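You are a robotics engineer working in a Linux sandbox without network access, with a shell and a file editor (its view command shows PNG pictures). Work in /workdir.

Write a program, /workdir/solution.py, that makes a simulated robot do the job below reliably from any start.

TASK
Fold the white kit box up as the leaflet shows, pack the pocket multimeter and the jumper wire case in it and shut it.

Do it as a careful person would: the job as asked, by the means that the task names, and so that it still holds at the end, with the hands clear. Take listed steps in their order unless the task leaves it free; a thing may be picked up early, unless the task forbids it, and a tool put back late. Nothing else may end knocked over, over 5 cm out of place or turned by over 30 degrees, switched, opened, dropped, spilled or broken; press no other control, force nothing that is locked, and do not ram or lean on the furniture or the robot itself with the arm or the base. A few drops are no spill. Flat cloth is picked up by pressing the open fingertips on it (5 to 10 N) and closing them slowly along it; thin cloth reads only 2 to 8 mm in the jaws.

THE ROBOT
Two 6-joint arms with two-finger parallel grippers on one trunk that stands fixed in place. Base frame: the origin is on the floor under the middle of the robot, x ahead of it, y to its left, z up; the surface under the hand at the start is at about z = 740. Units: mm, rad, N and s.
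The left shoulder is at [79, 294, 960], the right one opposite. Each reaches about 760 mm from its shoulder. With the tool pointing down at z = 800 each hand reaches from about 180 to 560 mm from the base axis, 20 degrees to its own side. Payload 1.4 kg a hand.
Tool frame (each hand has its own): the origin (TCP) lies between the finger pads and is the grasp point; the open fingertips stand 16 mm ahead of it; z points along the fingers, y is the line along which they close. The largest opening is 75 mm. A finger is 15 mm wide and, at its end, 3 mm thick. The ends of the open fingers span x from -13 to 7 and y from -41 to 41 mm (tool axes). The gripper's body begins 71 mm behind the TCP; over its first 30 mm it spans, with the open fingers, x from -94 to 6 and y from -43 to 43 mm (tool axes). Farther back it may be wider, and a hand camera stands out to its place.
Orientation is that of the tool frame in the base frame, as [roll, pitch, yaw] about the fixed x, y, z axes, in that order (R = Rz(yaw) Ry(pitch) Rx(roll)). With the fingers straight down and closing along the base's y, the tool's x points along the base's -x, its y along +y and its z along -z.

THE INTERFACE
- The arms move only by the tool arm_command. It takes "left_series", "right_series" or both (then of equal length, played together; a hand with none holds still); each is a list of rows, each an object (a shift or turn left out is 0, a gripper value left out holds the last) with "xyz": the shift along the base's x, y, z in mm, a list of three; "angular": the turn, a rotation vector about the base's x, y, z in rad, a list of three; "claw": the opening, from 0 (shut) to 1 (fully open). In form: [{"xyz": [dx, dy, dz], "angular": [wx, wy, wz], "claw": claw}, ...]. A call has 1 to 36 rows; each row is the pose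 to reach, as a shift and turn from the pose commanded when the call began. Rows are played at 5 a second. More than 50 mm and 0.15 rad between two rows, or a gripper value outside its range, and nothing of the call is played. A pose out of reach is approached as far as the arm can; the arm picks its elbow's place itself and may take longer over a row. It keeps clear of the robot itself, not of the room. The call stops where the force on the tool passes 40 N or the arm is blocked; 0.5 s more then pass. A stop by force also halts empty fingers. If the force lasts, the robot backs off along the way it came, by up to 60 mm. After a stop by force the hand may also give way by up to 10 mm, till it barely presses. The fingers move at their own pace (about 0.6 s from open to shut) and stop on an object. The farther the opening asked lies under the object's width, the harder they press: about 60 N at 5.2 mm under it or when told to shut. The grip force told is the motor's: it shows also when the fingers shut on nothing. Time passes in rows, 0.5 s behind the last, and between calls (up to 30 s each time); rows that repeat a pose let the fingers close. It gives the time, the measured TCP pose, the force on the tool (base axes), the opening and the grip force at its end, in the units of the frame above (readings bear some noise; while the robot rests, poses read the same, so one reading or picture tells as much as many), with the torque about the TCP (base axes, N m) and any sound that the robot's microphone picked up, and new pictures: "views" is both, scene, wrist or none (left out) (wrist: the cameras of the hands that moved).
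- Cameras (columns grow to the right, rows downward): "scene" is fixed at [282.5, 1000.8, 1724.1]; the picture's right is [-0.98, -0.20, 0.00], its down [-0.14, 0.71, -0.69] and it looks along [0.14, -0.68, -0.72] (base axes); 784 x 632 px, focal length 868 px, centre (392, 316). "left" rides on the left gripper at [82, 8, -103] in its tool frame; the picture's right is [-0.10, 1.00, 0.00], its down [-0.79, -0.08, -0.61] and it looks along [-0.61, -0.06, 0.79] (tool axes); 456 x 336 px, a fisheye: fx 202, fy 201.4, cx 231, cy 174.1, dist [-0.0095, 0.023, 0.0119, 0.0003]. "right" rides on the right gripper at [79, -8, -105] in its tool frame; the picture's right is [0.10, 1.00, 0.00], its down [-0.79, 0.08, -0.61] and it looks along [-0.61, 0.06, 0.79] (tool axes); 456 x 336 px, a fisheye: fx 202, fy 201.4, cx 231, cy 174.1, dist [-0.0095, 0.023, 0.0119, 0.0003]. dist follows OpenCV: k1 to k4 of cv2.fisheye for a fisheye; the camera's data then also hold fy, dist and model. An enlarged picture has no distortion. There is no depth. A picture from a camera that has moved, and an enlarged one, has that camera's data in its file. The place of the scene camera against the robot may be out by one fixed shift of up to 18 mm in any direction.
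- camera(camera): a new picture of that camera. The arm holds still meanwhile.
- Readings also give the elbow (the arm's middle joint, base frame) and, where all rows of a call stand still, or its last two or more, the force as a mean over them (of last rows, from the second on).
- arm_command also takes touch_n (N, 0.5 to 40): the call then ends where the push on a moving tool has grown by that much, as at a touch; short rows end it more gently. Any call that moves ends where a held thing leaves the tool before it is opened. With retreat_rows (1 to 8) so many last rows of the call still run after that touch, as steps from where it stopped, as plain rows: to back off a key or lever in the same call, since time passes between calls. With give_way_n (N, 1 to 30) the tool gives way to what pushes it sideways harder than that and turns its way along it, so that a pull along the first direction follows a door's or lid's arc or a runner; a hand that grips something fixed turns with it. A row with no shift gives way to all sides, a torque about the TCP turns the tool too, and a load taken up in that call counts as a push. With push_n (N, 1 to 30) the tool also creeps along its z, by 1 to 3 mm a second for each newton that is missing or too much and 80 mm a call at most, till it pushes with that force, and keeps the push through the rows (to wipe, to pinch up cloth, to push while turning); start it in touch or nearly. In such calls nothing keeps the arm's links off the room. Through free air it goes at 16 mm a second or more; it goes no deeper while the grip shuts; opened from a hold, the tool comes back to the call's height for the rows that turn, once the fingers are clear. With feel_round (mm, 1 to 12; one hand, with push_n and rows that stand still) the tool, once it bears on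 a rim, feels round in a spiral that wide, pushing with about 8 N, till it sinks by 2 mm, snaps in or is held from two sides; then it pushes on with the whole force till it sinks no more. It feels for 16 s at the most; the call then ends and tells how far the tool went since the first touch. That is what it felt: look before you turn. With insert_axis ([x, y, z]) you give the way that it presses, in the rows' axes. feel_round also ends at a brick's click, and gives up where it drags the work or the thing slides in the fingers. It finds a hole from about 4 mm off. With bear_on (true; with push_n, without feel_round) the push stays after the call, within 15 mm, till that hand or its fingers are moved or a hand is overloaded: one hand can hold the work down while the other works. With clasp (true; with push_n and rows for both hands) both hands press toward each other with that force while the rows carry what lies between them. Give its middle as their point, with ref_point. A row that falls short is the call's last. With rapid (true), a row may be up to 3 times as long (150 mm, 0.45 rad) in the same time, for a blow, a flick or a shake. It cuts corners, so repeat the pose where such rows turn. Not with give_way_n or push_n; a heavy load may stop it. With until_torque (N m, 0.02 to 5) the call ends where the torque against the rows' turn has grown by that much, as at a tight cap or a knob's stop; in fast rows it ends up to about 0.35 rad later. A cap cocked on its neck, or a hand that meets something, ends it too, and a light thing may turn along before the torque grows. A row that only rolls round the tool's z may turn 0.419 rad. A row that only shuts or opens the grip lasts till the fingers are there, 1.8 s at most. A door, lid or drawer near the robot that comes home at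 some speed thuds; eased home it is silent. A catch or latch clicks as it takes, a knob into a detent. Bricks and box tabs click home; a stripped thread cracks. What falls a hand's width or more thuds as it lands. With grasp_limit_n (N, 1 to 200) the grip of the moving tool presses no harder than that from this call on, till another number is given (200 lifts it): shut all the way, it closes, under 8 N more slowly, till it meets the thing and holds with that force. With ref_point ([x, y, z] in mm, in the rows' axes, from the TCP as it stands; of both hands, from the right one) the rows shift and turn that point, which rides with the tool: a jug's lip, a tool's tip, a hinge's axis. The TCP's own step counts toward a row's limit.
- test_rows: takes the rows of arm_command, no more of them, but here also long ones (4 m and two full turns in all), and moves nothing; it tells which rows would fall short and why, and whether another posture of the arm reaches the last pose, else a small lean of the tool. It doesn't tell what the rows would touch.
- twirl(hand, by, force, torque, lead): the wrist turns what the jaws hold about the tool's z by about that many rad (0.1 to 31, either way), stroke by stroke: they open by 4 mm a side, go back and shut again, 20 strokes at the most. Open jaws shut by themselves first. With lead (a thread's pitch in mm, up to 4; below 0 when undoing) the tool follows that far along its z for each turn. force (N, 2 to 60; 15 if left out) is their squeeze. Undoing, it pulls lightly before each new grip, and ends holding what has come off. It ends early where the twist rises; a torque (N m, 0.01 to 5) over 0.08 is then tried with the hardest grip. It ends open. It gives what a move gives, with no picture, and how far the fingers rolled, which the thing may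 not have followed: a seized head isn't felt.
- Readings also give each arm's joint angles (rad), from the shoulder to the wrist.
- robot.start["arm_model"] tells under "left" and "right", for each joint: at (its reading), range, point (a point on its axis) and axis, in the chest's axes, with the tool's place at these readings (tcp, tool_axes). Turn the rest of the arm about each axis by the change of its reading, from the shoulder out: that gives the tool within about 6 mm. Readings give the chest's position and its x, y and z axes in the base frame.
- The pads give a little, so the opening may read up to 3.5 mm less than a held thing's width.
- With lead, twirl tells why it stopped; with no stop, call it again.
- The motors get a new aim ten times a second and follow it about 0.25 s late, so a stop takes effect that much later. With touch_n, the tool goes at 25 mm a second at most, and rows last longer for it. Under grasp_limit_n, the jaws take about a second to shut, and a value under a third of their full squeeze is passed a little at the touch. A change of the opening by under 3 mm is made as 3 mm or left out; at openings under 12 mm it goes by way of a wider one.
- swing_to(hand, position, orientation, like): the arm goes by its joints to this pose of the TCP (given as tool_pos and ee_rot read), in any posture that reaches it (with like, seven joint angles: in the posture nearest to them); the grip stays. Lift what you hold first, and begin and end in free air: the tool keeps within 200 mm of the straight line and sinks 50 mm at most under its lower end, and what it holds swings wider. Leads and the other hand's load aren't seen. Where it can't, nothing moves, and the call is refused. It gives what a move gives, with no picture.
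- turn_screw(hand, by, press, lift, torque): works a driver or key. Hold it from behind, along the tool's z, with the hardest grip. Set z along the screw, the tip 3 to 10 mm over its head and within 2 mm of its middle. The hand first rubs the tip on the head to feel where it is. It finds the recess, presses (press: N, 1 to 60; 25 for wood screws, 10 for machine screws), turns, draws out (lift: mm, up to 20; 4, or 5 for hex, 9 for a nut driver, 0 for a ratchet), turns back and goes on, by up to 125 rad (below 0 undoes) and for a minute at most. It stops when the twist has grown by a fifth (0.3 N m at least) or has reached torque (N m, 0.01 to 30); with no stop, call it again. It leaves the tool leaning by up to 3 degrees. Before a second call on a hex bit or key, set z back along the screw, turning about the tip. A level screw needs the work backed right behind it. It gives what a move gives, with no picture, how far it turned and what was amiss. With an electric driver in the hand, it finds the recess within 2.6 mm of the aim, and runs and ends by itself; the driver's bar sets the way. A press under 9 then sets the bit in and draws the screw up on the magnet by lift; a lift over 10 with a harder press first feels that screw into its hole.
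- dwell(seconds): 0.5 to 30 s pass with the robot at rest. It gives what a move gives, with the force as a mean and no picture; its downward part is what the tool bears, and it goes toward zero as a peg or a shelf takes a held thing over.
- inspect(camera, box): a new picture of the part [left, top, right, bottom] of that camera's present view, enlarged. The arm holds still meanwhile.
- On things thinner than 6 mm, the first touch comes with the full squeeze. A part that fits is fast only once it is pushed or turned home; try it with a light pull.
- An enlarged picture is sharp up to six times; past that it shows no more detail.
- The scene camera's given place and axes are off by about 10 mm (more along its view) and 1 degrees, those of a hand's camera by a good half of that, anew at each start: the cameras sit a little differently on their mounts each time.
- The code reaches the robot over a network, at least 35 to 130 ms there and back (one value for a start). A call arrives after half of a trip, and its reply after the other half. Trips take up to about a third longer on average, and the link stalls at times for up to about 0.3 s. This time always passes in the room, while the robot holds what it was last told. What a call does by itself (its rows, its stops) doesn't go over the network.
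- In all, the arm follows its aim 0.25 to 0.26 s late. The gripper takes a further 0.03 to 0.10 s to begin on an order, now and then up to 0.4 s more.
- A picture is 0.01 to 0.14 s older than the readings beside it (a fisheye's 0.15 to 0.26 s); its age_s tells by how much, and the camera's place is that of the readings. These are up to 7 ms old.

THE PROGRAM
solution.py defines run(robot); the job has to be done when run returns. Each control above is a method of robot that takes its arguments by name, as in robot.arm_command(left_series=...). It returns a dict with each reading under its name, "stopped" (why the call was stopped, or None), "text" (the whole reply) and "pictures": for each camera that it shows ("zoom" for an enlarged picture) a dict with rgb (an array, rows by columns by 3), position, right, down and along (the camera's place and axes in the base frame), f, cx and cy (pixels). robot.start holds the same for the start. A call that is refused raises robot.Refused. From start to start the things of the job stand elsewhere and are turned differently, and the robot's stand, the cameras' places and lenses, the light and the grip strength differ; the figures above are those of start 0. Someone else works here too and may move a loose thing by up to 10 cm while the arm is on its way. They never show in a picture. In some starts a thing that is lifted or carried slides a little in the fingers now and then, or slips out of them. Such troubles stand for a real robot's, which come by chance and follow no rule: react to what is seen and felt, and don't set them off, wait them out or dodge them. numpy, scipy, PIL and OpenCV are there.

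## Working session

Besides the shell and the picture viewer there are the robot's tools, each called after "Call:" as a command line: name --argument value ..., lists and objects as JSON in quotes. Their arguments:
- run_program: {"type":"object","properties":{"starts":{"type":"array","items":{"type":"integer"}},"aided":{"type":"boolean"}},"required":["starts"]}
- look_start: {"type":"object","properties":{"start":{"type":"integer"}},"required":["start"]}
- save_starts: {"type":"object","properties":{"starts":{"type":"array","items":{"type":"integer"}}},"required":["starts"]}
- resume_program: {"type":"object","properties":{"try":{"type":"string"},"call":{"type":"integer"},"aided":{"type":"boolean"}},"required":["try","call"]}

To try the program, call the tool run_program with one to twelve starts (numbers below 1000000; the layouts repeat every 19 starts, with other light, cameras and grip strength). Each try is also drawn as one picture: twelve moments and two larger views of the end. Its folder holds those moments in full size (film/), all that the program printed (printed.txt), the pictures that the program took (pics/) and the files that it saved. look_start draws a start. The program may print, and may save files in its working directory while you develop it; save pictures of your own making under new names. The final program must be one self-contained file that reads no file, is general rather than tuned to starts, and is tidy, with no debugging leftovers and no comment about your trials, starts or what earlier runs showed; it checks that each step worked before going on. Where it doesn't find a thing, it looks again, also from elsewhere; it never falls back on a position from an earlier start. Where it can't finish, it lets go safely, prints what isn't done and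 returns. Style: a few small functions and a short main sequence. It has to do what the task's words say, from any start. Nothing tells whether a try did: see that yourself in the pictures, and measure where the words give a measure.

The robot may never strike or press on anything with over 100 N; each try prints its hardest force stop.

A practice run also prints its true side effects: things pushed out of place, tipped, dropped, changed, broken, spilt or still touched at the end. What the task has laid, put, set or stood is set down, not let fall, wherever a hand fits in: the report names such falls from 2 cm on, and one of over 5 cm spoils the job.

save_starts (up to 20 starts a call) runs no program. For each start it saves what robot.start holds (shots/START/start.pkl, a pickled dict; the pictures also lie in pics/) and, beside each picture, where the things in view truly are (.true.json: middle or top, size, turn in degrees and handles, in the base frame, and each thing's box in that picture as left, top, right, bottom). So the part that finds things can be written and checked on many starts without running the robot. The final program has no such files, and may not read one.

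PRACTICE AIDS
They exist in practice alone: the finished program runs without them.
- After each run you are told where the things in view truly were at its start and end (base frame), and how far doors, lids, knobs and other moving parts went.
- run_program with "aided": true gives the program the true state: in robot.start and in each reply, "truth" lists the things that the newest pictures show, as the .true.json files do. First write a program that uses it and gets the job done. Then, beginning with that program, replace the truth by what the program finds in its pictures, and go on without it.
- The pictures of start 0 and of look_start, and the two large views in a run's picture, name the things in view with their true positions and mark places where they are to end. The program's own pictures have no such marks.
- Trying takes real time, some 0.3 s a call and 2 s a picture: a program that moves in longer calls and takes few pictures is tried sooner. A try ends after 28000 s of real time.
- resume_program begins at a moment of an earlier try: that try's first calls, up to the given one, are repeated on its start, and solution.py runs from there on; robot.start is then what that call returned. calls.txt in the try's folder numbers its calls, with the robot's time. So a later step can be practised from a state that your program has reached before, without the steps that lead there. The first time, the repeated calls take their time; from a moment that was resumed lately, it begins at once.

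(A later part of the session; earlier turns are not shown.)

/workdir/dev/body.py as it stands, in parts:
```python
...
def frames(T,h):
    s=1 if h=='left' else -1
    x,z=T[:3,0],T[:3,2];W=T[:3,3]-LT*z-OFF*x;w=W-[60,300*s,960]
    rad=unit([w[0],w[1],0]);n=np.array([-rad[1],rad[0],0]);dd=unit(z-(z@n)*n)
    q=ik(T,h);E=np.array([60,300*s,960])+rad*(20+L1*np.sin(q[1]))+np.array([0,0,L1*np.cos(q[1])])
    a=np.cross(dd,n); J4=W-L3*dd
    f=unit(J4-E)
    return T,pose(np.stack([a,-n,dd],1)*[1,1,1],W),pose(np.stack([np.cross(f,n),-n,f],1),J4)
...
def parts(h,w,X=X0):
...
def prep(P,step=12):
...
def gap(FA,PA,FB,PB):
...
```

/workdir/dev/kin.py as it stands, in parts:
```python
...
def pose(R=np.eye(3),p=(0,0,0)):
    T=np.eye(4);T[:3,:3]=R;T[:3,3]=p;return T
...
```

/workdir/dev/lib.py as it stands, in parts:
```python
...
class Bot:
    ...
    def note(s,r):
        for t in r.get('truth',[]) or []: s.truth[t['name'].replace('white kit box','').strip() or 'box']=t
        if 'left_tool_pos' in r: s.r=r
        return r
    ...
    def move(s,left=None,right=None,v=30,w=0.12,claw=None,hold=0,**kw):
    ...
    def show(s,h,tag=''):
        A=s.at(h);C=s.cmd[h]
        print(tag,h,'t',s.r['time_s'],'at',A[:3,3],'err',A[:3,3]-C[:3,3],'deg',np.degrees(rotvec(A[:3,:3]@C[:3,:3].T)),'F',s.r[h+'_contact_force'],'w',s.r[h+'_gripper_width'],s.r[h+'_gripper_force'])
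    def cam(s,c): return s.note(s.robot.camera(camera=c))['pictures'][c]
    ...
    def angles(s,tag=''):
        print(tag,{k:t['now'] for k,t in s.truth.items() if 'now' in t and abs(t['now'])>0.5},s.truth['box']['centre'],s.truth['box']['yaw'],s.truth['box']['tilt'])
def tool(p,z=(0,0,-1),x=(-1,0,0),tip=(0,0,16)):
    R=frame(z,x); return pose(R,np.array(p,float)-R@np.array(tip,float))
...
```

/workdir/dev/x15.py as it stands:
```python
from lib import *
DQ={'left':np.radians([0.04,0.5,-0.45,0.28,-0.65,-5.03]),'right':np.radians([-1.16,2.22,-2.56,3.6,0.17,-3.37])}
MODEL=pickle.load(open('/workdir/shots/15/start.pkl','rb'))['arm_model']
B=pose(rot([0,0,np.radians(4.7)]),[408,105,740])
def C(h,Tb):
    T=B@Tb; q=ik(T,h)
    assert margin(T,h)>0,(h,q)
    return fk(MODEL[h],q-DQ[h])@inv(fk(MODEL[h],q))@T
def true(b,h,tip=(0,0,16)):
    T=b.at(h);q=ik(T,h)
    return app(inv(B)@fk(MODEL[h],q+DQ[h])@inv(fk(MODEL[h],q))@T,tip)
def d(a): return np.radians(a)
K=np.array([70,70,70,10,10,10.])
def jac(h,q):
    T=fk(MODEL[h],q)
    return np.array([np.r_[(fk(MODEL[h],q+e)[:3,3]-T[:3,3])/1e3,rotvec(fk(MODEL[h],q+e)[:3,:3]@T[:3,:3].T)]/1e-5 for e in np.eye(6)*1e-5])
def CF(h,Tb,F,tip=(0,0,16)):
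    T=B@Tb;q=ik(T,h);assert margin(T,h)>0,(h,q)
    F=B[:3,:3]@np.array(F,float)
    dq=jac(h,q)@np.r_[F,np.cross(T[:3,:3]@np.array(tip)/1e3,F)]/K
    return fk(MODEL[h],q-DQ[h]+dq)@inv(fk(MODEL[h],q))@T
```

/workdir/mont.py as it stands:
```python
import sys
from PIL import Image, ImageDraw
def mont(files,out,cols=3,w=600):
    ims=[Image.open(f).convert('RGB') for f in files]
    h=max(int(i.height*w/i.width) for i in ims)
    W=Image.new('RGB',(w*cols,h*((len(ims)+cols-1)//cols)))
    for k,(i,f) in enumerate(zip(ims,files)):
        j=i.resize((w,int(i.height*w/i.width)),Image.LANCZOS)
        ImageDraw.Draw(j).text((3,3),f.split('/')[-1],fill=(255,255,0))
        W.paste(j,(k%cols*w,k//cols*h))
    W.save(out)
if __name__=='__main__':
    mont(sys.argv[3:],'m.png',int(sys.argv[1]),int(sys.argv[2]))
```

View /workdir/all_scene.png

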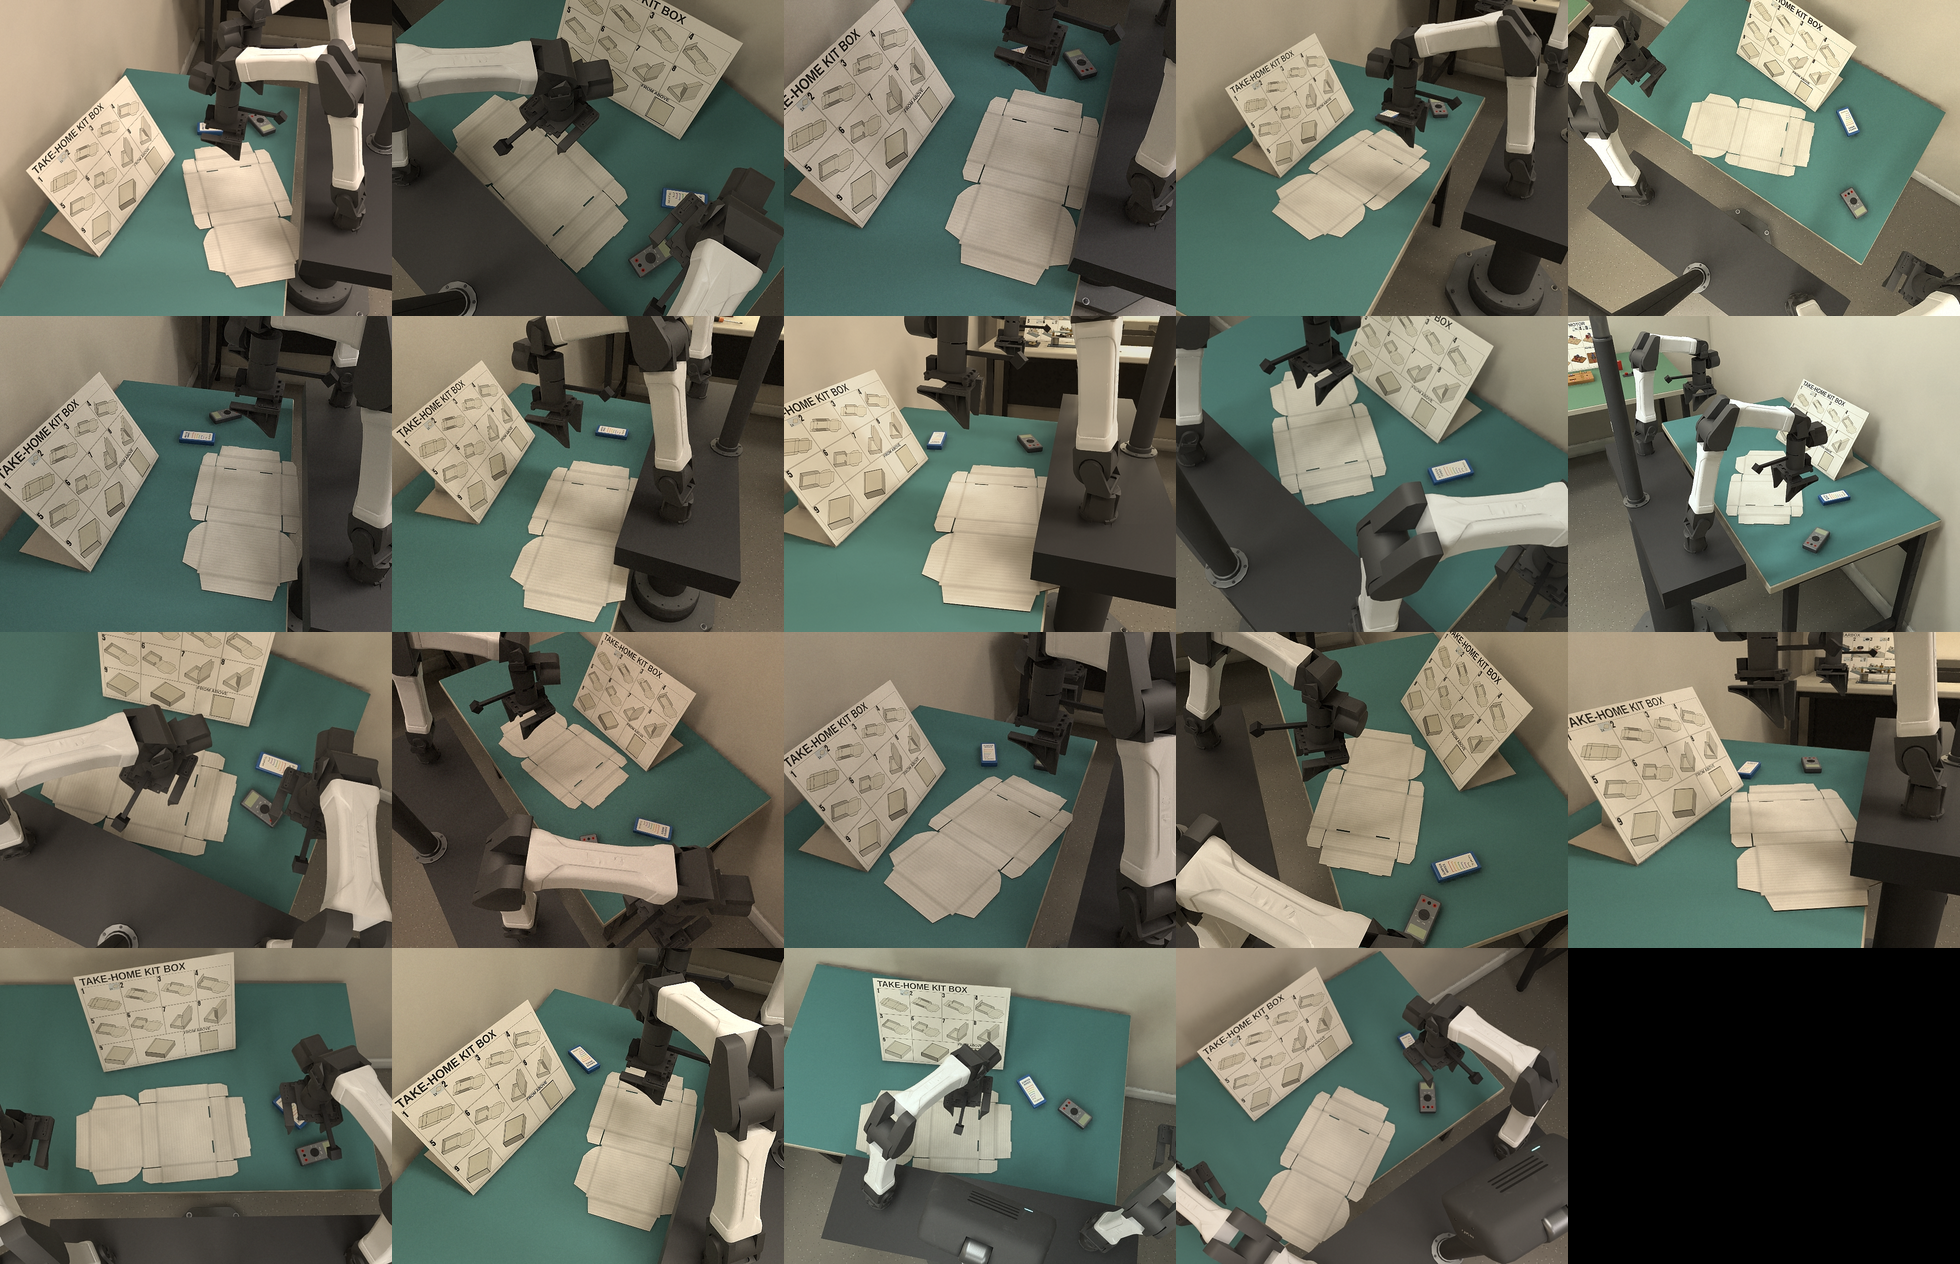

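```bash
cd /workdir; cat geo.py rect.py; python - <<'E'
import json,pickle,glob,numpy as np
for s in range(19):
    th={}
    for f in glob.glob(f'shots/{s}/pics/*.true.json'):
        for t in json.load(open(f))['things']: th[t['name']]=t
    st=pickle.load(open(f'shots/{s}/start.pkl','rb'))
    def g(n):
        t=th.get(n); return (t.get('centre'),t.get('yaw')) if t else None
    print(s,g('white kit box'),g('pocket multimeter'),g('jumper wire case'),[(k,v.get('centre'),v.get('size'),v.get('yaw'),v.get('tilt')) for k,v in th.items() if 'kit box' not in k and 'multi' not in k and 'jumper' not in k], np.round(st['left_tool_pos']),np.round(st['right_tool_pos']))
E
```

```text
import json, numpy as np, cv2, pickle
from collections import defaultdict
acc=defaultdict(list)
for s in range(19):
    d={}
    for c in ['scene','left','right']:
        for t in json.load(open(f'shots/{s}/pics/000_{c}.true.json'))['things']: d[t['name']]=t
    b=d['white kit box']; c=np.array(b['centre'][:2])
    # refine yaw
    far=[k for k in ['white kit box lid','white kit box lid flap','white kit box back wall'] if k in d]
    v=np.array(d[far[0]]['centre'][:2])-c if far else None
    yaw=np.arctan2(v[1],v[0])-np.pi/2
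    R=np.array([[np.cos(yaw),np.sin(yaw)],[-np.sin(yaw),np.cos(yaw)]])
    for k,t in d.items():
        if 'pivot' in t:
            acc[k].append(np.r_[R@(np.array(t['centre'][:2])-c),R@(np.array(t['pivot'][:2])-c),R@np.array(t['axis'][:2]), R@(np.array(t['handles'][0][:2])-c) if 'handles' in t else [0,0]])
    st=pickle.load(open(f'shots/{s}/start.pkl','rb'))
    print(s,np.round(np.degrees(yaw),1),st['left_tool_pos'],st['left_ee_rot'],st['right_tool_pos'],st['right_ee_rot'],st['chest position'],st['pictures']['scene']['position'],st['pictures']['scene']['f'],st['pictures']['scene']['rgb'].shape, st['pictures']['left']['f'], st['arm_model']['left']['point'][0],st['arm_model']['right']['point'][0])
np.set_printoptions(suppress=True,precision=1,linewidth=200)
for k,v in acc.items(): print(k,len(v),np.mean(v,0),np.std(v,0).max())
import json, numpy as np, cv2
c=json.load(open('runs/003_start15/pics/007_zoom.json')); im=cv2.imread('runs/003_start15/pics/007_zoom.png')
S=3
yaw=np.radians(4.7);C=np.array([408,105])
us=np.arange(-170,170,1/S); vs=np.arange(-210,350,1/S)
V,U=np.meshgrid(vs,us)
P=np.stack([C[0]+U*np.cos(yaw)-V*np.sin(yaw),C[1]+U*np.sin(yaw)+V*np.cos(yaw),0*U+743],-1)-c['position']
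z=P@c['along'];x=P@c['right']/z*c['f']+c['cx'];y=P@c['down']/z*c['f']+c['cy']
o=cv2.remap(im,x.astype('f4'),y.astype('f4'),cv2.INTER_CUBIC)
cv2.imwrite('rect.png',o)
m=(o[...,2].astype(int)>o[...,1]-5)&(o[...,2]>120)
cs,_=cv2.findContours(m.astype('u1'),cv2.RETR_LIST,cv2.CHAIN_APPROX_NONE)
for k in cs:
    pass
k=max(cs,key=cv2.contourArea)
for p in cv2.approxPolyDP(k,2.0,True)[:,0]: print(round(us[p[1]],1),round(vs[p[0]],1))
0 ([355.0, 145.0, 741.0], 22.0) ([308.0, -149.0, 751.0], 38.0) ([461.0, -93.0, 749.0], -78.0) [] [347. 187. 951.] [ 318. -100.  951.]
1 ([266.0, 37.0, 741.0], -2.0) ([323.0, -246.0, 751.0], -104.0) ([484.0, -216.0, 749.0], -145.0) [] [323.  88. 953.] [ 304. -251. 1026.]
2 ([298.0, 143.0, 741.0], 2.0) ([252.0, -182.0, 751.0], -140.0) ([410.0, -170.0, 749.0], -52.0) [] [296. 153. 991.] [ 311. -121.  995.]
3 ([498.0, 268.0, 741.0], -15.0) ([415.0, -128.0, 751.0], -148.0) ([549.0, -12.0, 749.0], 157.0) [] [337. 317. 951.] [ 298. -405.  985.]
4 ([493.0, 102.0, 741.0], 22.0) ([454.0, -315.0, 751.0], 154.0) ([720.0, -138.0, 749.0], 144.0) [] [339. 509. 952.] [ 250. -471. 1017.]
5 ([305.0, 24.0, 741.0], 3.0) ([419.0, -316.0, 751.0], -54.0) ([489.0, -167.0, 749.0], -86.0) [] [ 267.   60. 1003.] [ 310. -244.  988.]
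6 ([284.0, 235.0, 741.0], 7.0) ([552.0, -140.0, 751.0], 7.0) ([320.0, -125.0, 749.0], -85.0) [] [337. 208. 952.] [ 283. -433. 1005.]
7 ([277.0, 149.0, 741.0], 8.0) ([248.0, -201.0, 751.0], -151.0) ([556.0, -142.0, 749.0], 11.0) [] [332. 213. 991.] [ 341. -506.  952.]
8 ([370.0, 169.0, 741.0], -31.0) ([262.0, -174.0, 751.0], -84.0) ([541.0, -139.0, 749.0], 62.0) [] [348. 186. 952.] [ 266. -461. 1003.]
9 ([429.0, -24.0, 741.0], -28.0) ([461.0, -344.0, 751.0], -59.0) ([648.0, -174.0, 749.0], 82.0) [] [293. 410. 973.] [ 355. -286.  951.]
10 ([316.0, 71.0, 741.0], 11.0) ([384.0, -183.0, 751.0], -14.0) ([508.0, -180.0, 749.0], -176.0) [] [268.  55. 952.] [ 322. -230.  952.]
11 ([464.0, 100.0, 741.0], 12.0) ([320.0, -214.0, 751.0], 155.0) ([519.0, -261.0, 749.0], -142.0) [] [306. 135. 983.] [ 250. -477. 1000.]
12 ([396.0, 5.0, 741.0], -17.0) ([362.0, -304.0, 751.0], 4.0) ([537.0, -260.0, 749.0], -156.0) [] [272.  23. 982.] [ 295. -262.  973.]
13 ([428.0, 15.0, 741.0], -30.0) ([447.0, -311.0, 751.0], 134.0) ([578.0, -216.0, 749.0], 90.0) [] [271.  36. 952.] [ 224. -499. 1007.]
14 ([322.0, 163.0, 741.0], 22.0) ([340.0, -173.0, 751.0], 18.0) ([517.0, -74.0, 749.0], -178.0) [('leaflet', [614.0, 230.0, 873.0], [420.0, 193.0, 265.0], -97.0, 0)] [321. 230. 992.] [ 282. -436.  950.]
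15 ([408.0, 105.0, 741.0], 5.0) ([339.0, -268.0, 751.0], -165.0) ([467.0, -211.0, 749.0], 131.0) [] [273. 446. 993.] [ 354. -175.  951.]
16 ([308.0, -52.0, 741.0], 7.0) ([347.0, -291.0, 751.0], -169.0) ([559.0, -181.0, 749.0], 60.0) [] [274.   0. 952.] [ 303. -253.  952.]
17 ([331.0, 142.0, 741.0], 9.0) ([457.0, -237.0, 751.0], 149.0) ([509.0, -82.0, 749.0], -50.0) [] [320.  94. 952.] [ 259. -467.  983.]
18 ([392.0, 61.0, 741.0], 28.0) ([352.0, -264.0, 751.0], -126.0) ([526.0, -334.0, 749.0], 82.0) [] [380. 443. 950.] [ 314. -239. 1010.]
```

```bash
cd /workdir; cat > solution.py <<'E'
import sys; sys.path.insert(0,'/workdir/dev')
from x15 import *
def run(robot):
    b=Bot(robot)
    def see(tag): b.cam('left'); b.angles(tag)
    def G(al,th,r,w,f=0,up=0):
        a=d(al);t=d(th); e=np.array([-np.cos(a),0,np.sin(a)])
        p=np.array([-96.6-r*np.cos(t)+1.5*np.sin(t),0,1.5+r*np.sin(t)+1.5*np.cos(t)])
        return CF('left',tool(p+up*e,-e,(0,1,0),tip=(-1,w/2,16)),(0,0,-f))
    b.move(left=G(68,18,23,36,0,50),claw=36/75,v=40); see('rest')
    b.move(left=G(68,18,23,36,0,1),v=10,hold=2); see('in'); b.show('left'); print(true(b,'left',(-1,18,16)),true(b,'left',(-1,-18,16)))
    b.move(left=[G(68,30,23,22,2),G(68,50,23,12,2),G(68,68,23,3,2)],v=30,claw=0,hold=4,grasp_limit_n=200); b.show('left'); see('gripped')
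    last=68
    for t in (90,100,110,120,130,140):
        b.move(left=[G(x,x,23,3,2) for x in np.linspace(last,t,4)],v=10,hold=2); b.show('left',t); see(f'turn {t}')
        b.move(left=b.cmd['left'],claw=.7,hold=5); see('open')
        if t in (90,120): b.note(robot.dwell(seconds=20)); see('waited')
        b.move(left=b.cmd['left'],claw=0,hold=5); see('shut')
        last=t
E
```

```text
(no output)
```

Call:
resume_program --try "014_start15" --call 8 --aided true

```text
start 15: the program crashed; ended at 105 s after 40 calls; force stops 0; side effects: kit box left side is still touched; picture: runs/015_start15/film.png
truly, at the start (base frame, mm): white kit box middle [408.0, 105.0, 741.0], turned 5.0 degrees; pocket multimeter middle [339.0, -268.0, 751.0], turned -165.0 degrees; white kit box inside top [408.0, 107.0, 743.0], turned 5.0 degrees; jumper wire case middle [467.0, -211.0, 749.0], turned 131.0 degrees; white kit box inner wall middle [421.0, -53.0, 741.0], turned to 0.0 degrees (shut 90.0, open 0.0); white kit box wall top middle [419.0, -26.0, 741.0], turned to -0.0 degrees (shut 90.0, open 0.0); white kit box left front ear middle [297.0, -12.0, 741.0], turned to -0.0 degrees (shut 90.0, open 0.0); white kit box lid flap middle [383.0, 405.0, 741.0], turned to 0.0 degrees (shut 90.0, open 0.0); white kit box front wall middle [417.0, 0.0, 741.0], turned to -0.0 degrees (shut 90.0, open 0.0); white kit box left lid wing middle [281.0, 304.0, 741.0], turned to 0.0 degrees (shut 90.0, open 0.0); white kit box lid middle [391.0, 310.0, 741.0], turned to 0.0 degrees (shut 90.0, open 0.0); white kit box right front ear middle [537.0, 8.0, 741.0], turned to -0.0 degrees (shut 90.0, open 0.0); white kit box left back ear middle [280.0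, 200.0, 741.0], turned to 0.0 degrees (shut 90.0, open 0.0); white kit box left side middle [288.0, 95.0, 741.0], turned to 0.0 degrees (shut 90.0, open 0.0); white kit box right lid wing middle [501.0, 322.0, 741.0], turned to 0.0 degrees (shut 90.0, open 0.0); white kit box back wall middle [399.0, 210.0, 741.0], turned to -0.0 degrees (shut 90.0, open 0.0)
truly, at the end (base frame, mm): white kit box middle [402.0, 95.0, 742.0], turned 5.0 degrees; pocket multimeter middle [339.0, -268.0, 751.0], turned -165.0 degrees; white kit box inside top [402.0, 97.0, 743.0], turned 5.0 degrees; jumper wire case middle [467.0, -211.0, 749.0], turned 131.0 degrees; white kit box left side middle [321.0, 88.0, 760.0], turned to 130.0 degrees (shut 90.0, open 0.0); white kit box left back ear middle [311.0, 192.0, 759.0], turned to -0.3 degrees (shut 90.0, open 0.0); white kit box left front ear middle [330.0, -19.0, 761.0], turned to 0.0 degrees (shut 90.0, open 0.0); white kit box back wall middle [392.0, 200.0, 741.0], turned to 0.4 degrees (shut 90.0, open 0.0); white kit box front wall middle [411.0, -10.0, 743.0], turned to 0.1 degrees (shut 90.0, open 0.0); white kit box wall top middle [414.0, -36.0, 743.0], turned to 0.0 degrees (shut 90.0, open 0.0); white kit box inner wall middle [416.0, -63.0, 743.0], turned to 0.0 degrees (shut 90.0, open 0.0); white kit box right side middle [521.0, 106.0, 742.0], turned to 0.6 degrees (shut 90.0, open 0.0); white kit box left lid wing middle [273.0, 293.0, 742.0], turned to 0.1 degrees (shut 90.0, open 0.0); white kit box lid middle [383.0, 300.0, 742.0], turned to -0.0 degrees (shut 90.0, open 0.0); white kit box right back ear middle [512.0, 210.0, 742.0], turned to 0.8 degrees (shut 90.0, open 0.0); white kit box right front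 ear middle [531.0, -1.0, 743.0], turned to 0.1 degrees (shut 90.0, open 0.0)
truly, parts that move: white kit box inner wall turns from 90 (shut) to 0 (open) degrees: 0 at the start, 0 to 0 on the way, 0 at the end; white kit box wall top turns from 90 (shut) to 0 (open) degrees: -0 at the start, -0 to -0 on the way, 0 at the end; white kit box left front ear turns from 90 (shut) to 0 (open) degrees: -0 at the start, -0 to 0.1 on the way, 0 at the end; white kit box lid flap turns from 90 (shut) to 0 (open) degrees: 0 at the start, 0 to 0 on the way, 0 at the end; white kit box front wall turns from 90 (shut) to 0 (open) degrees: -0 at the start, -0 to 0.2 on the way, 0.1 at the end; white kit box left lid wing turns from 90 (shut) to 0 (open) degrees: 0 at the start, 0 to 0.1 on the way, 0.1 at the end; white kit box lid turns from 90 (shut) to 0 (open) degrees: 0 at the start, -0.2 to 0 on the way, -0 at the end; white kit box right front ear turns from 90 (shut) to 0 (open) degrees: -0 at the start, -0 to 0.2 on the way, 0.1 at the end
 12.9] w 2.1 50.8
gripped {'left side': 65.1} [412.0, 105.0, 741.0] 4.0 0
90 left t 33.5 at [308.8 100.  796. ] err [ 1.9  0.  17.7] deg [ 1.2 -1.7 -0.1] F [-2.4, -1.1, 8.8] w 1.9 50.9
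turn 90 {'left side': 87.4} [412.0, 105.0, 741.0] 4.0 0
open {'left side': 42.9} [422.0, 106.0, 741.0] 5.0 0
waited {'left side': 42.9} [422.0, 106.0, 741.0] 5.0 0
shut {'left side': 81.4} [434.0, 110.0, 741.0] 6.0 0
100 left t 60.5 at [334.  101.3 796.6] err [18.5  1.4 18.7] deg [ 1.3 -5.   1. ] F [1.0, 1.7, 9.3] w 2.1 50.8
turn 100 {'left side': 91.6} [434.0, 110.0, 741.0] 6.0 0
open {'left side': 47.0} [436.0, 110.0, 741.0] 6.0 0
shut {'left side': 91.9} [436.0, 108.0, 741.0] 6.0 0
110 left t 66.4 at [343.3 102.4 794.8] err [19.4  2.5 19. ] deg [ 1.7 -5.4  0.4] F [2.3, 1.3, 8.7] w 2.2 46.8
turn 110 {'left side': 101.6} [436.0, 108.0, 741.0] 6.0 0
open {'left side': 53.9} [437.0, 108.0, 742.0] 6.0 0
shut {'left side': 104.7, 'right back ear': 1.0} [431.0, 102.0, 742.0] 5.0 0
120 left t 72.8 at [346.7  99.5 789.3] err [14.9 -0.5 17.3] deg [ 0.9 -4.7 -0.2] F [1.9, -1.2, 6.2] w 1.9 51.3
turn 120 {'left side': 113.4, 'right back ear': 1.0} [430.0, 101.0, 742.0] 4.0 0
open {'left side': 62.3, 'right back ear': 1.0} [431.0, 101.0, 741.0] 4.0 0
waited {'left side': 62.3, 'right back ear': 1.0} [431.0, 101.0, 741.0] 4.0 0
shut {'left side': 116.5, 'right back ear': 0.9} [412.0, 97.0, 741.0] 4.0 0
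130 left t 100.2 at [341.5  97.6 788.6] err [ 2.7 -2.7 21.8] deg [ 0.4 -1.4  0.4] F [1.3, 0.1, 7.1] w 1.9 51.1
turn 130 {'left side': 126.3, 'right back ear': 0.9} [412.0, 97.0, 741.0] 4.0 0
open {'left side': 94.0, 'right back ear': 0.9} [412.0, 98.0, 741.0] 4.0 0
shut {'left side': 130.0, 'right side': 0.6, 'right back ear': 0.8} [402.0, 95.0, 742.0] 5.0 0
Traceback (most recent call last):
  File "solution.py", line 15, in run
    b.move(left=[G(x,x,23,3,2) for x in np.linspace(last,t,4)],v=10,hold=2); b.show('left',t); see(f'turn {t}')
                 ~^^^^^^^^^^^^
  File "solution.py", line 9, in G
    return CF('left',tool(p+up*e,-e,(0,1,0),tip=(-1,w/2,16)),(0,0,-f))
  File "/workdir/dev/x15.py", line 18, in CF
    T=B@Tb;q=ik(T,h);assert margin(T,h)>0,(h,q)
                            ^^^^^^^^^^^^^
AssertionError: ('left', array([ 0.5,  1.3,  0.9,  1.6,  1.2, -1.1]))
```

```bash
cd /workdir; cat $(ls -d runs/* | tail -1)/printed.txt | cut -c1-200
```

```text
rest {'left side': 18.0} [408.0, 105.0, 742.0] 5.0 0
in {'left side': 18.0} [408.0, 105.0, 742.0] 5.0 0
 left t 29.0 at [262.6  95.8 763.6] err [-2.4  0.2  4. ] deg [ 0.5 -0.3 -0.1] F [-1.8, 0.4, 3.6] w 36.2 0.4
[-120.7    0.5   15.2] [-154.     0.6    1.5]
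 left t 31.0 at [288.8  98.5 790.7] err [-1.4 -1.5 16.8] deg [ 0.9 -1.4  0.4] F [-5.6, -1.0, 12.9] w 2.1 50.8
gripped {'left side': 65.1} [412.0, 105.0, 741.0] 4.0 0
90 left t 33.5 at [308.8 100.  796. ] err [ 1.9  0.  17.7] deg [ 1.2 -1.7 -0.1] F [-2.4, -1.1, 8.8] w 1.9 50.9
turn 90 {'left side': 87.4} [412.0, 105.0, 741.0] 4.0 0
open {'left side': 42.9} [422.0, 106.0, 741.0] 5.0 0
waited {'left side': 42.9} [422.0, 106.0, 741.0] 5.0 0
shut {'left side': 81.4} [434.0, 110.0, 741.0] 6.0 0
100 left t 60.5 at [334.  101.3 796.6] err [18.5  1.4 18.7] deg [ 1.3 -5.   1. ] F [1.0, 1.7, 9.3] w 2.1 50.8
turn 100 {'left side': 91.6} [434.0, 110.0, 741.0] 6.0 0
open {'left side': 47.0} [436.0, 110.0, 741.0] 6.0 0
shut {'left side': 91.9} [436.0, 108.0, 741.0] 6.0 0
110 left t 66.4 at [343.3 102.4 794.8] err [19.4  2.5 19. ] deg [ 1.7 -5.4  0.4] F [2.3, 1.3, 8.7] w 2.2 46.8
turn 110 {'left side': 101.6} [436.0, 108.0, 741.0] 6.0 0
open {'left side': 53.9} [437.0, 108.0, 742.0] 6.0 0
shut {'left side': 104.7, 'right back ear': 1.0} [431.0, 102.0, 742.0] 5.0 0
120 left t 72.8 at [346.7  99.5 789.3] err [14.9 -0.5 17.3] deg [ 0.9 -4.7 -0.2] F [1.9, -1.2, 6.2] w 1.9 51.3
turn 120 {'left side': 113.4, 'right back ear': 1.0} [430.0, 101.0, 742.0] 4.0 0
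open {'left side': 62.3, 'right back ear': 1.0} [431.0, 101.0, 741.0] 4.0 0
waited {'left side': 62.3, 'right back ear': 1.0} [431.0, 101.0, 741.0] 4.0 0
shut {'left side': 116.5, 'right back ear': 0.9} [412.0, 97.0, 741.0] 4.0 0
130 left t 100.2 at [341.5  97.6 788.6] err [ 2.7 -2.7 21.8] deg [ 0.4 -1.4  0.4] F [1.3, 0.1, 7.1] w 1.9 51.1
turn 130 {'left side': 126.3, 'right back ear': 0.9} [412.0, 97.0, 741.0] 4.0 0
open {'left side': 94.0, 'right back ear': 0.9} [412.0, 98.0, 741.0] 4.0 0
shut {'left side': 130.0, 'right side': 0.6, 'right back ear': 0.8} [402.0, 95.0, 742.0] 5.0 0
Traceback (most recent call last):
  File "solution.py", line 15, in run
    b.move(left=[G(x,x,23,3,2) for x in np.linspace(last,t,4)],v=10,hold=2); b.show('left',t); see(f'turn {t}')
                 ~^^^^^^^^^^^^
  File "solution.py", line 9, in G
    return CF('left',tool(p+up*e,-e,(0,1,0),tip=(-1,w/2,16)),(0,0,-f))
  File "/workdir/dev/x15.py", line 18, in CF
    T=B@Tb;q=ik(T,h);assert margin(T,h)>0,(h,q)
                            ^^^^^^^^^^^^^
AssertionError: ('left', array([ 0.5,  1.3,  0.9,  1.6,  1.2, -1.1]))
```

```bash
cd /workdir; cat runs/015_start15/calls.txt | sed -n 8,22p; cat > solution.py <<'E'
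import sys; sys.path.insert(0,'/workdir/dev')
from x15 import *
import x15
def run(robot):
    b=Bot(robot)
    def see(tag): b.cam('left'); b.angles(tag)
    def G(al,th,r,w,f=0,up=0):
        a=d(al);t=d(th); e=np.array([-np.cos(a),0,np.sin(a)])
        p=np.array([-96.6-r*np.cos(t)+1.5*np.sin(t),0,1.5+r*np.sin(t)+1.5*np.cos(t)])
        return CF('left',tool(p+up*e,-e,(0,1,0),tip=(-1,w/2,16)),(0,0,-f))
    b.move(left=G(68,18,23,36,0,50),claw=36/75,v=40)
    b.move(left=G(68,18,23,36,0,1),v=10,hold=2)
    b.move(left=[G(68,30,23,22,2),G(68,50,23,12,2),G(68,68,23,3,2)],v=30,claw=0,hold=4,grasp_limit_n=200); b.show('left'); see('gripped')
    b.move(left=[G(x,x,23,3,2) for x in np.linspace(68,95,4)],v=10,hold=2); see('95')
    b.move(left=[G(x,x,23,3,2) for x in np.linspace(95,60,4)],v=10,hold=2); see('60')
    b.move(left=b.cmd['left'],claw=.5,hold=5); see('open')
    b.move(left=G(68,60,23,3,0,70),v=20); see('up')
    c=b.truth['box']; x15.B[:]=pose(rot([0,0,d(c['yaw'])]),[*c['centre'][:2],740])
    def Rh(z,f=0): return CF('right',tool([55,-15,z],(0.0,0.0,-1),(-1,0,0)),(0,0,-f))
    def P(u,z,F=(0,0,0)): return CF('left',tool([u,25,z],(0.25,0,-1),(0,1,0),tip=(-1,3,16)),F)
    b.move(left=P(-160,80),claw=0,v=30)
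    b.move(right=Rh(60),claw=1,v=45)
    b.move(right=[Rh(10),Rh(4),Rh(4,22)],v=10,hold=2)
    def arc(t,r=36,f=None):
        if f is None: f=max(0,(t-45)/100*9)
        return P(-96.6-r*np.cos(d(t))-1.5*np.sin(d(t)),1.5+r*np.sin(d(t))-1.5*np.cos(d(t)),f*np.array([np.sin(d(t)),0,np.cos(d(t))]))
    b.move(left=[P(-150,22),arc(35)],v=15)
    for t,hold in ((110,0),(110,20),(130,0),(130,20),(150,0),(150,0),(150,20),(175,0),(175,20)):
        b.move(left=[arc(x) for x in np.arange(40,t+1,5)],v=10,hold=2); b.show('left',t); print(b.r['left_mean force']); see(f'push {t}')
        if hold: b.note(robot.dwell(seconds=hold)); see('held')
        b.move(left=[arc(x) for x in np.arange(t,34,-5)],v=10,hold=2); see(f'back')
E
```

```text
8 25.4 s arm_command
9 26.9 s arm_command
10 27.0 s camera
11 29.0 s arm_command
12 29.0 s camera
13 31.0 s arm_command
14 31.1 s camera
15 33.5 s arm_command
16 33.5 s camera
17 35.9 s arm_command
18 36.0 s camera
19 56.5 s dwell
20 56.6 s camera
21 58.6 s arm_command
22 58.7 s camera
```

Call:
resume_program --try "014_start15" --call 8 --aided true

```text
start 15: the program crashed; ended at 41 s after 13 calls; force stops 0; side effects: none; picture: runs/016_start15/film.png
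truly, at the start (base frame, mm): white kit box middle [408.0, 105.0, 741.0], turned 5.0 degrees; pocket multimeter middle [339.0, -268.0, 751.0], turned -165.0 degrees; white kit box inside top [408.0, 107.0, 743.0], turned 5.0 degrees; jumper wire case middle [467.0, -211.0, 749.0], turned 131.0 degrees; white kit box inner wall middle [421.0, -53.0, 741.0], turned to 0.0 degrees (shut 90.0, open 0.0); white kit box wall top middle [419.0, -26.0, 741.0], turned to -0.0 degrees (shut 90.0, open 0.0); white kit box left front ear middle [297.0, -12.0, 741.0], turned to -0.0 degrees (shut 90.0, open 0.0); white kit box lid flap middle [383.0, 405.0, 741.0], turned to 0.0 degrees (shut 90.0, open 0.0); white kit box front wall middle [417.0, 0.0, 741.0], turned to -0.0 degrees (shut 90.0, open 0.0); white kit box left lid wing middle [281.0, 304.0, 741.0], turned to 0.0 degrees (shut 90.0, open 0.0); white kit box lid middle [391.0, 310.0, 741.0], turned to 0.0 degrees (shut 90.0, open 0.0); white kit box right front ear middle [537.0, 8.0, 741.0], turned to -0.0 degrees (shut 90.0, open 0.0); white kit box left back ear middle [280.0, 200.0, 741.0], turned to 0.0 degrees (shut 90.0, open 0.0); white kit box left side middle [288.0, 95.0, 741.0], turned to 0.0 degrees (shut 90.0, open 0.0); white kit box right lid wing middle [501.0, 322.0, 741.0], turned to 0.0 degrees (shut 90.0, open 0.0); white kit box back wall middle [399.0, 210.0, 741.0], turned to -0.0 degrees (shut 90.0, open 0.0)
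truly, at the end (base frame, mm): white kit box middle [411.0, 104.0, 741.0], turned 4.0 degrees; pocket multimeter middle [339.0, -268.0, 751.0], turned -165.0 degrees; white kit box inside top [411.0, 106.0, 743.0], turned 4.0 degrees; jumper wire case middle [467.0, -211.0, 749.0], turned 131.0 degrees; white kit box left side middle [298.0, 97.0, 759.0], turned to 46.8 degrees (shut 90.0, open 0.0); white kit box left back ear middle [292.0, 201.0, 759.0], turned to 0.1 degrees (shut 90.0, open 0.0); white kit box left front ear middle [305.0, -10.0, 759.0], turned to 0.0 degrees (shut 90.0, open 0.0); white kit box back wall middle [404.0, 209.0, 742.0], turned to 0.0 degrees (shut 90.0, open 0.0); white kit box left lid wing middle [287.0, 305.0, 742.0], turned to 0.0 degrees (shut 90.0, open 0.0); white kit box front wall middle [418.0, -1.0, 742.0], turned to 0.1 degrees (shut 90.0, open 0.0); white kit box wall top middle [419.0, -28.0, 742.0], turned to -0.0 degrees (shut 90.0, open 0.0); white kit box inner wall middle [421.0, -54.0, 742.0], turned to -0.0 degrees (shut 90.0, open 0.0); white kit box lid middle [397.0, 309.0, 742.0], turned to -0.1 degrees (shut 90.0, open 0.0); white kit box right side middle [531.0, 112.0, 742.0], turned to 0.0 degrees (shut 90.0, open 0.0); white kit box right back ear middle [524.0, 216.0, 742.0], turned to 0.0 degrees (shut 90.0, open 0.0); white kit box right front ear middle [537.0, 5.0, 742.0], turned to 0.0 degrees (shut 90.0, open 0.0)
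truly, parts that move: white kit box inner wall turns from 90 (shut) to 0 (open) degrees: 0 at the start, 0 to 0 on the way, -0 at the end; white kit box wall top turns from 90 (shut) to 0 (open) degrees: -0 at the start, -0 to -0 on the way, -0 at the end; white kit box left front ear turns from 90 (shut) to 0 (open) degrees: -0 at the start, -0 to 0.1 on the way, 0 at the end; white kit box lid flap turns from 90 (shut) to 0 (open) degrees: 0 at the start, 0 to 0 on the way, 0 at the end; white kit box front wall turns from 90 (shut) to 0 (open) degrees: -0 at the start, -0 to 0.1 on the way, 0.1 at the end; white kit box left lid wing turns from 90 (shut) to 0 (open) degrees: 0 at the start, 0 to 0 on the way, 0 at the end; white kit box lid turns from 90 (shut) to 0 (open) degrees: 0 at the start, -0.1 to 0 on the way, -0.1 at the end; white kit box right front ear turns from 90 (shut) to 0 (open) degrees: -0 at the start, -0 to -0 on the way, 0 at the end
 left t 30.9 at [287.7  97.3 790.5] err [-2.5 -2.7 16.6] deg [ 0.8 -1.3  0.4] F [-7.6, -0.5, 13.1] w 2.1 51.1
gripped {'left side': 65.6} [409.0, 105.0, 741.0] 4.0 0
95 {'left side': 92.7} [410.0, 105.0, 741.0] 4.0 0
60 {'left side': 59.5} [411.0, 104.0, 741.0] 4.0 0
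open {'left side': 46.8} [411.0, 104.0, 741.0] 4.0 0
up {'left side': 46.8} [411.0, 104.0, 741.0] 4.0 0
Traceback (most recent call last):
  File "solution.py", line 22, in run
    b.move(right=Rh(60),claw=1,v=45)
                 ~~^^^^
  File "solution.py", line 19, in Rh
    def Rh(z,f=0): return CF('right',tool([55,-15,z],(0.0,0.0,-1),(-1,0,0)),(0,0,-f))
                          ~~^^^^^^^^^^^^^^^^^^^^^^^^^^^^^^^^^^^^^^^^^^^^^^^^^^^^^^^^^
  File "/workdir/dev/x15.py", line 18, in CF
    T=B@Tb;q=ik(T,h);assert margin(T,h)>0,(h,q)
                            ^^^^^^^^^^^^^
AssertionError: ('right', None)
```

```bash
cd /workdir; cat $(ls -d runs/* | tail -1)/printed.txt | cut -c1-200 | head -24
```

```text
 left t 30.9 at [287.7  97.3 790.5] err [-2.5 -2.7 16.6] deg [ 0.8 -1.3  0.4] F [-7.6, -0.5, 13.1] w 2.1 51.1
gripped {'left side': 65.6} [409.0, 105.0, 741.0] 4.0 0
95 {'left side': 92.7} [410.0, 105.0, 741.0] 4.0 0
60 {'left side': 59.5} [411.0, 104.0, 741.0] 4.0 0
open {'left side': 46.8} [411.0, 104.0, 741.0] 4.0 0
up {'left side': 46.8} [411.0, 104.0, 741.0] 4.0 0
Traceback (most recent call last):
  File "solution.py", line 22, in run
    b.move(right=Rh(60),claw=1,v=45)
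                 ~~^^^^
  File "solution.py", line 19, in Rh
    def Rh(z,f=0): return CF('right',tool([55,-15,z],(0.0,0.0,-1),(-1,0,0)),(0,0,-f))
                          ~~^^^^^^^^^^^^^^^^^^^^^^^^^^^^^^^^^^^^^^^^^^^^^^^^^^^^^^^^^
  File "/workdir/dev/x15.py", line 18, in CF
    T=B@Tb;q=ik(T,h);assert margin(T,h)>0,(h,q)
                            ^^^^^^^^^^^^^
AssertionError: ('right', None)
```

```bash
cd /workdir; python - <<'E'
s=open('solution.py').read()
a=s.index('    b.move(left=G(68,18,23,36,0,50)'); e=s.index("    c=b.truth['box']")
s=s[:a]+"    see('now')\n"+s[e:]
s=s.replace("tool([55,-15,z],(0.0,0.0,-1),(-1,0,0))","tool([50,-25,z],(0.15,0.4,-1),(-.15,-.4,0))").replace("[u,25,z]","[u,0,z]")
open('solution.py','w').write(s)
E
```

```text
(no output)
```

Call:
resume_program --try "016_start15" --call 13 --aided true

```text
start 15: the program crashed; ended at 42 s after 4 calls; force stops 0; side effects: kit box is still touched; kit box right side is still touched; kit box left side is still touched; picture: runs/017_start15/film.png
truly, at the start (base frame, mm): white kit box middle [408.0, 105.0, 741.0], turned 5.0 degrees; pocket multimeter middle [339.0, -268.0, 751.0], turned -165.0 degrees; white kit box inside top [408.0, 107.0, 743.0], turned 5.0 degrees; jumper wire case middle [467.0, -211.0, 749.0], turned 131.0 degrees; white kit box inner wall middle [421.0, -53.0, 741.0], turned to 0.0 degrees (shut 90.0, open 0.0); white kit box wall top middle [419.0, -26.0, 741.0], turned to -0.0 degrees (shut 90.0, open 0.0); white kit box left front ear middle [297.0, -12.0, 741.0], turned to -0.0 degrees (shut 90.0, open 0.0); white kit box lid flap middle [383.0, 405.0, 741.0], turned to 0.0 degrees (shut 90.0, open 0.0); white kit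 box front wall middle [417.0, 0.0, 741.0], turned to -0.0 degrees (shut 90.0, open 0.0); white kit box left lid wing middle [281.0, 304.0, 741.0], turned to 0.0 degrees (shut 90.0, open 0.0); white kit box lid middle [391.0, 310.0, 741.0], turned to 0.0 degrees (shut 90.0, open 0.0); white kit box right front ear middle [537.0, 8.0, 741.0], turned to -0.0 degrees (shut 90.0, open 0.0); white kit box left back ear middle [280.0, 200.0, 741.0], turned to 0.0 degrees (shut 90.0, open 0.0); white kit box left side middle [288.0, 95.0, 741.0], turned to 0.0 degrees (shut 90.0, open 0.0); white kit box right lid wing middle [501.0, 322.0, 741.0], turned to 0.0 degrees (shut 90.0, open 0.0); white kit box back wall middle [399.0, 210.0, 741.0], turned to -0.0 degrees (shut 90.0, open 0.0)
truly, at the end (base frame, mm): white kit box middle [354.0, 98.0, 752.0], turned 2.0 degrees; pocket multimeter middle [339.0, -268.0, 751.0], turned -165.0 degrees; white kit box inside top [354.0, 100.0, 754.0], turned 2.0 degrees; jumper wire case middle [467.0, -211.0, 749.0], turned 131.0 degrees; white kit box left side middle [252.0, 95.0, 787.0], turned to 70.0 degrees (shut 90.0, open 0.0); white kit box right side middle [473.0, 102.0, 741.0], turned to 6.6 degrees (shut 90.0, open 0.0); white kit box right front ear middle [477.0, -6.0, 742.0], turned to 0.0 degrees (shut 90.0, open 0.0); white kit box left back ear middle [249.0, 199.0, 786.0], turned to 0.1 degrees (shut 90.0, open 0.0); white kit box right back ear middle [470.0, 206.0, 742.0], turned to 0.7 degrees (shut 90.0, open 0.0); white kit box front wall middle [357.0, -7.0, 753.0], turned to 0.6 degrees (shut 90.0, open 0.0); white kit box wall top middle [358.0, -34.0, 753.0], turned to -0.0 degrees (shut 90.0, open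 0.0); white kit box back wall middle [350.0, 203.0, 753.0], turned to 1.8 degrees (shut 90.0, open 0.0); white kit box inner wall middle [359.0, -61.0, 753.0], turned to -0.0 degrees (shut 90.0, open 0.0); white kit box left lid wing middle [238.0, 302.0, 769.0], turned to 0.0 degrees (shut 90.0, open 0.0); white kit box right lid wing middle [457.0, 310.0, 745.0], turned to 1.0 degrees (shut 90.0, open 0.0); white kit box lid middle [348.0, 303.0, 757.0], turned to 0.3 degrees (shut 90.0, open 0.0)
truly, parts that move: white kit box inner wall turns from 90 (shut) to 0 (open) degrees: 0 at the start, 0 to 0 on the way, -0 at the end; white kit box wall top turns from 90 (shut) to 0 (open) degrees: -0 at the start, -0 to -0 on the way, -0 at the end; white kit box left front ear turns from 90 (shut) to 0 (open) degrees: -0 at the start, -0 to 0.1 on the way, 0 at the end; white kit box lid flap turns from 90 (shut) to 0 (open) degrees: 0 at the start, 0 to 0 on the way, 0 at the end; white kit box front wall turns from 90 (shut) to 0 (open) degrees: -0 at the start, -0 to 0.6 on the way, 0.6 at the end; white kit box left lid wing turns from 90 (shut) to 0 (open) degrees: 0 at the start, 0 to 0 on the way, 0 at the end; white kit box lid turns from 90 (shut) to 0 (open) degrees: 0 at the start, -0.1 to 0.3 on the way, 0.3 at the end; white kit box right front ear turns from 90 (shut) to 0 (open) degrees: -0 at the start, -0 to -0 on the way, 0 at the end
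now {'left side': 92.7} [410.0, 105.0, 741.0] 4.0 0
Traceback (most recent call last):
  File "solution.py", line 17, in run
    b.move(right=[Rh(10),Rh(4),Rh(4,22)],v=10,hold=2)
    ~~~~~~^^^^^^^^^^^^^^^^^^^^^^^^^^^^^^^^^^^^^^^^^^^
  File "/workdir/dev/lib.py", line 39, in move
    if 'out of reach' in r['text']: raise RuntimeError([l for l in r['text'].split('\n') if 'reach' in l])
                                    ^^^^^^^^^^^^^^^^^^^^^^^^^^^^^^^^^^^^^^^^^^^^^^^^^^^^^^^^^^^^^^^^^^^^^^
RuntimeError: ['right hand out of reach, approached as far as the arm can: row 20 (row 20: the arm would meet the other arm; short by 12.0 mm and 0.035 rad)']
```

```bash
cd /workdir; cat $(ls -d runs/* | tail -1)/printed.txt | cut -c1-200 | head -24; cat $(ls -d runs/* | tail -1)/calls.txt | sed -n 7,16p
```

```text
now {'left side': 92.7} [410.0, 105.0, 741.0] 4.0 0
Traceback (most recent call last):
  File "solution.py", line 17, in run
    b.move(right=[Rh(10),Rh(4),Rh(4,22)],v=10,hold=2)
    ~~~~~~^^^^^^^^^^^^^^^^^^^^^^^^^^^^^^^^^^^^^^^^^^^
  File "/workdir/dev/lib.py", line 39, in move
    if 'out of reach' in r['text']: raise RuntimeError([l for l in r['text'].split('\n') if 'reach' in l])
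                                    ^^^^^^^^^^^^^^^^^^^^^^^^^^^^^^^^^^^^^^^^^^^^^^^^^^^^^^^^^^^^^^^^^^^^^^
RuntimeError: ['right hand out of reach, approached as far as the arm can: row 20 (row 20: the arm would meet the other arm; short by 12.0 mm and 0.035 rad)']
7 22.2 s camera
8 25.4 s arm_command
9 26.9 s arm_command
10 28.9 s arm_command
11 30.9 s arm_command
12 30.9 s camera
13 33.3 s arm_command
14 33.4 s camera
15 34.6 s arm_command
16 37.4 s arm_command
```

```bash
cd /workdir; python - <<'E'
import sys; sys.path.insert(0,'dev')
from x15 import *
import body
L=pickle.load(open('runs/017_start15/log.pkl','rb'))
for r,c in L:
    for h in H: print(h,r[h+'_tool_pos'],c[h][:3,3],np.array(r[h+'_joint angles']),r[h+'_elbow'])
    print(body.gap(body.frames(c['left'],'left'),body.prep(body.parts('left',0)),body.frames(c['right'],'right'),body.prep(body.parts('right',75))))
    print([f[:3,3] for h in H for f in body.frames(c[h],h)])
E
cat dev/collfit2.py | head -60; ls -la dev/spheres.pkl
```

```text
left [241.9, 93.7, 818.4] [241.1  95.7 835. ] [ 1.   0.3  0.   2.2  0.5  1.8 -0.4] [104.9, 223.9, 1215.0]
right [354.6, -175.1, 951.3] [ 354.6 -175.1  951.3] [0.4 0.3 0.  1.5 1.3 1.6 0.4] [161.9, -263.2, 1208.9]
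(60, '', '')
[array([241.1,  95.7, 835. ]), array([205.8,  48.7, 996.6]), array([ 201.5,   56.1, 1070.2]), array([ 354.6, -175.1,  951.3]), array([ 398.8, -176.4, 1117.4]), array([ 398.5, -176.5, 1191.5])]
left [241.8, 93.7, 818.3] [241.1  95.7 835. ] [ 1.   0.3  0.   2.2  0.5  1.8 -0.4] [104.9, 223.9, 1215.0]
right [457.2, 91.6, 829.6] [455.4  92.4 825.2] [ 0.8  1.   0.   0.9  0.8  1.4 -0.5] [240.9, -130.9, 1093.9]
(np.float64(38.42481175325831), 'm5', 'fore')
[array([241.1,  95.7, 835. ]), array([205.8,  48.7, 996.6]), array([ 201.5,   56.1, 1070.2]), array([455.4,  92.4, 825.2]), array([444.8,  61.3, 993.9]), array([ 423.4,   41.2, 1061.9])]
left [241.4, 95.4, 817.5] [241.1  95.7 835. ] [ 1.   0.3  0.   2.2  0.5  1.8 -0.4] [104.9, 223.9, 1215.0]
right [451.0, 90.5, 764.5] [385.9  19.5 662.8] [ 0.7  1.1  0.   1.   0.6  1.3 -0.4] [247.9, -126.0, 1077.9]
(np.float64(31.006705949770343), 'm5', 'fore')
[array([241.1,  95.7, 835. ]), array([205.8,  48.7, 996.6]), array([ 201.5,   56.1, 1070.2]), array([385.9,  19.5, 662.8]), array([418. ,  36.1, 830.9]), array([416.3,  34.5, 904.9])]
from x15 import *
import re,body
from body import *
from collections import defaultdict
np.set_printoptions(precision=0)
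D=pickle.load(open('../runs/012_start15/coll.pkl','rb'))
S=[]
for h,P,O,t,shut in D:
    o='left' if h=='right' else 'right'
    m=re.findall(r'fall short: row (\d) \(row \d: ([^;]*); short by ([\d.]+) mm',t)
    if 'every' in t: S.append((0,shut,{h:frames(P[1],h),o:frames(O,o)}))
    elif m and m[0][0]=='2' and 'other arm' in m[0][1]:
        S.append((1,shut,{h:frames(interp(P[1],P[0],float(m[0][2])/300),h),o:frames(O,o)}))
PP={(h,s):prep(parts(h,0 if s else 75)) for h in H for s in (0,1)}
for kind in (1,0):
    acc=defaultdict(list)
    for k,shut,F in S:
        if k!=kind: continue
        g=gap(F['left'],PP['left',shut],F['right'],PP['right',shut])
        if kind or g[0]<0: acc[tuple(sorted(g[1:]))].append(g[0])
    for k in sorted(acc): print(k,len(acc[k]),np.percentile(acc[k],[0,10,25,50,75,90,100]))
    print()
-rw-r--r-- 1 agent agent 1401 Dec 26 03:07 dev/spheres.pkl
```

```bash
cd /workdir; ls runs/017_start15/film; python mont.py 1 900 $(ls runs/017_start15/film/* | tail -1)
```

```text
00_22s.png
01_22s.png
02_29s.png
03_29s.png
04_29s.png
05_35s.png
06_35s.png
07_42s.png
08_42s.png
09_42s.png
10_42s.png
11_42s.png
```

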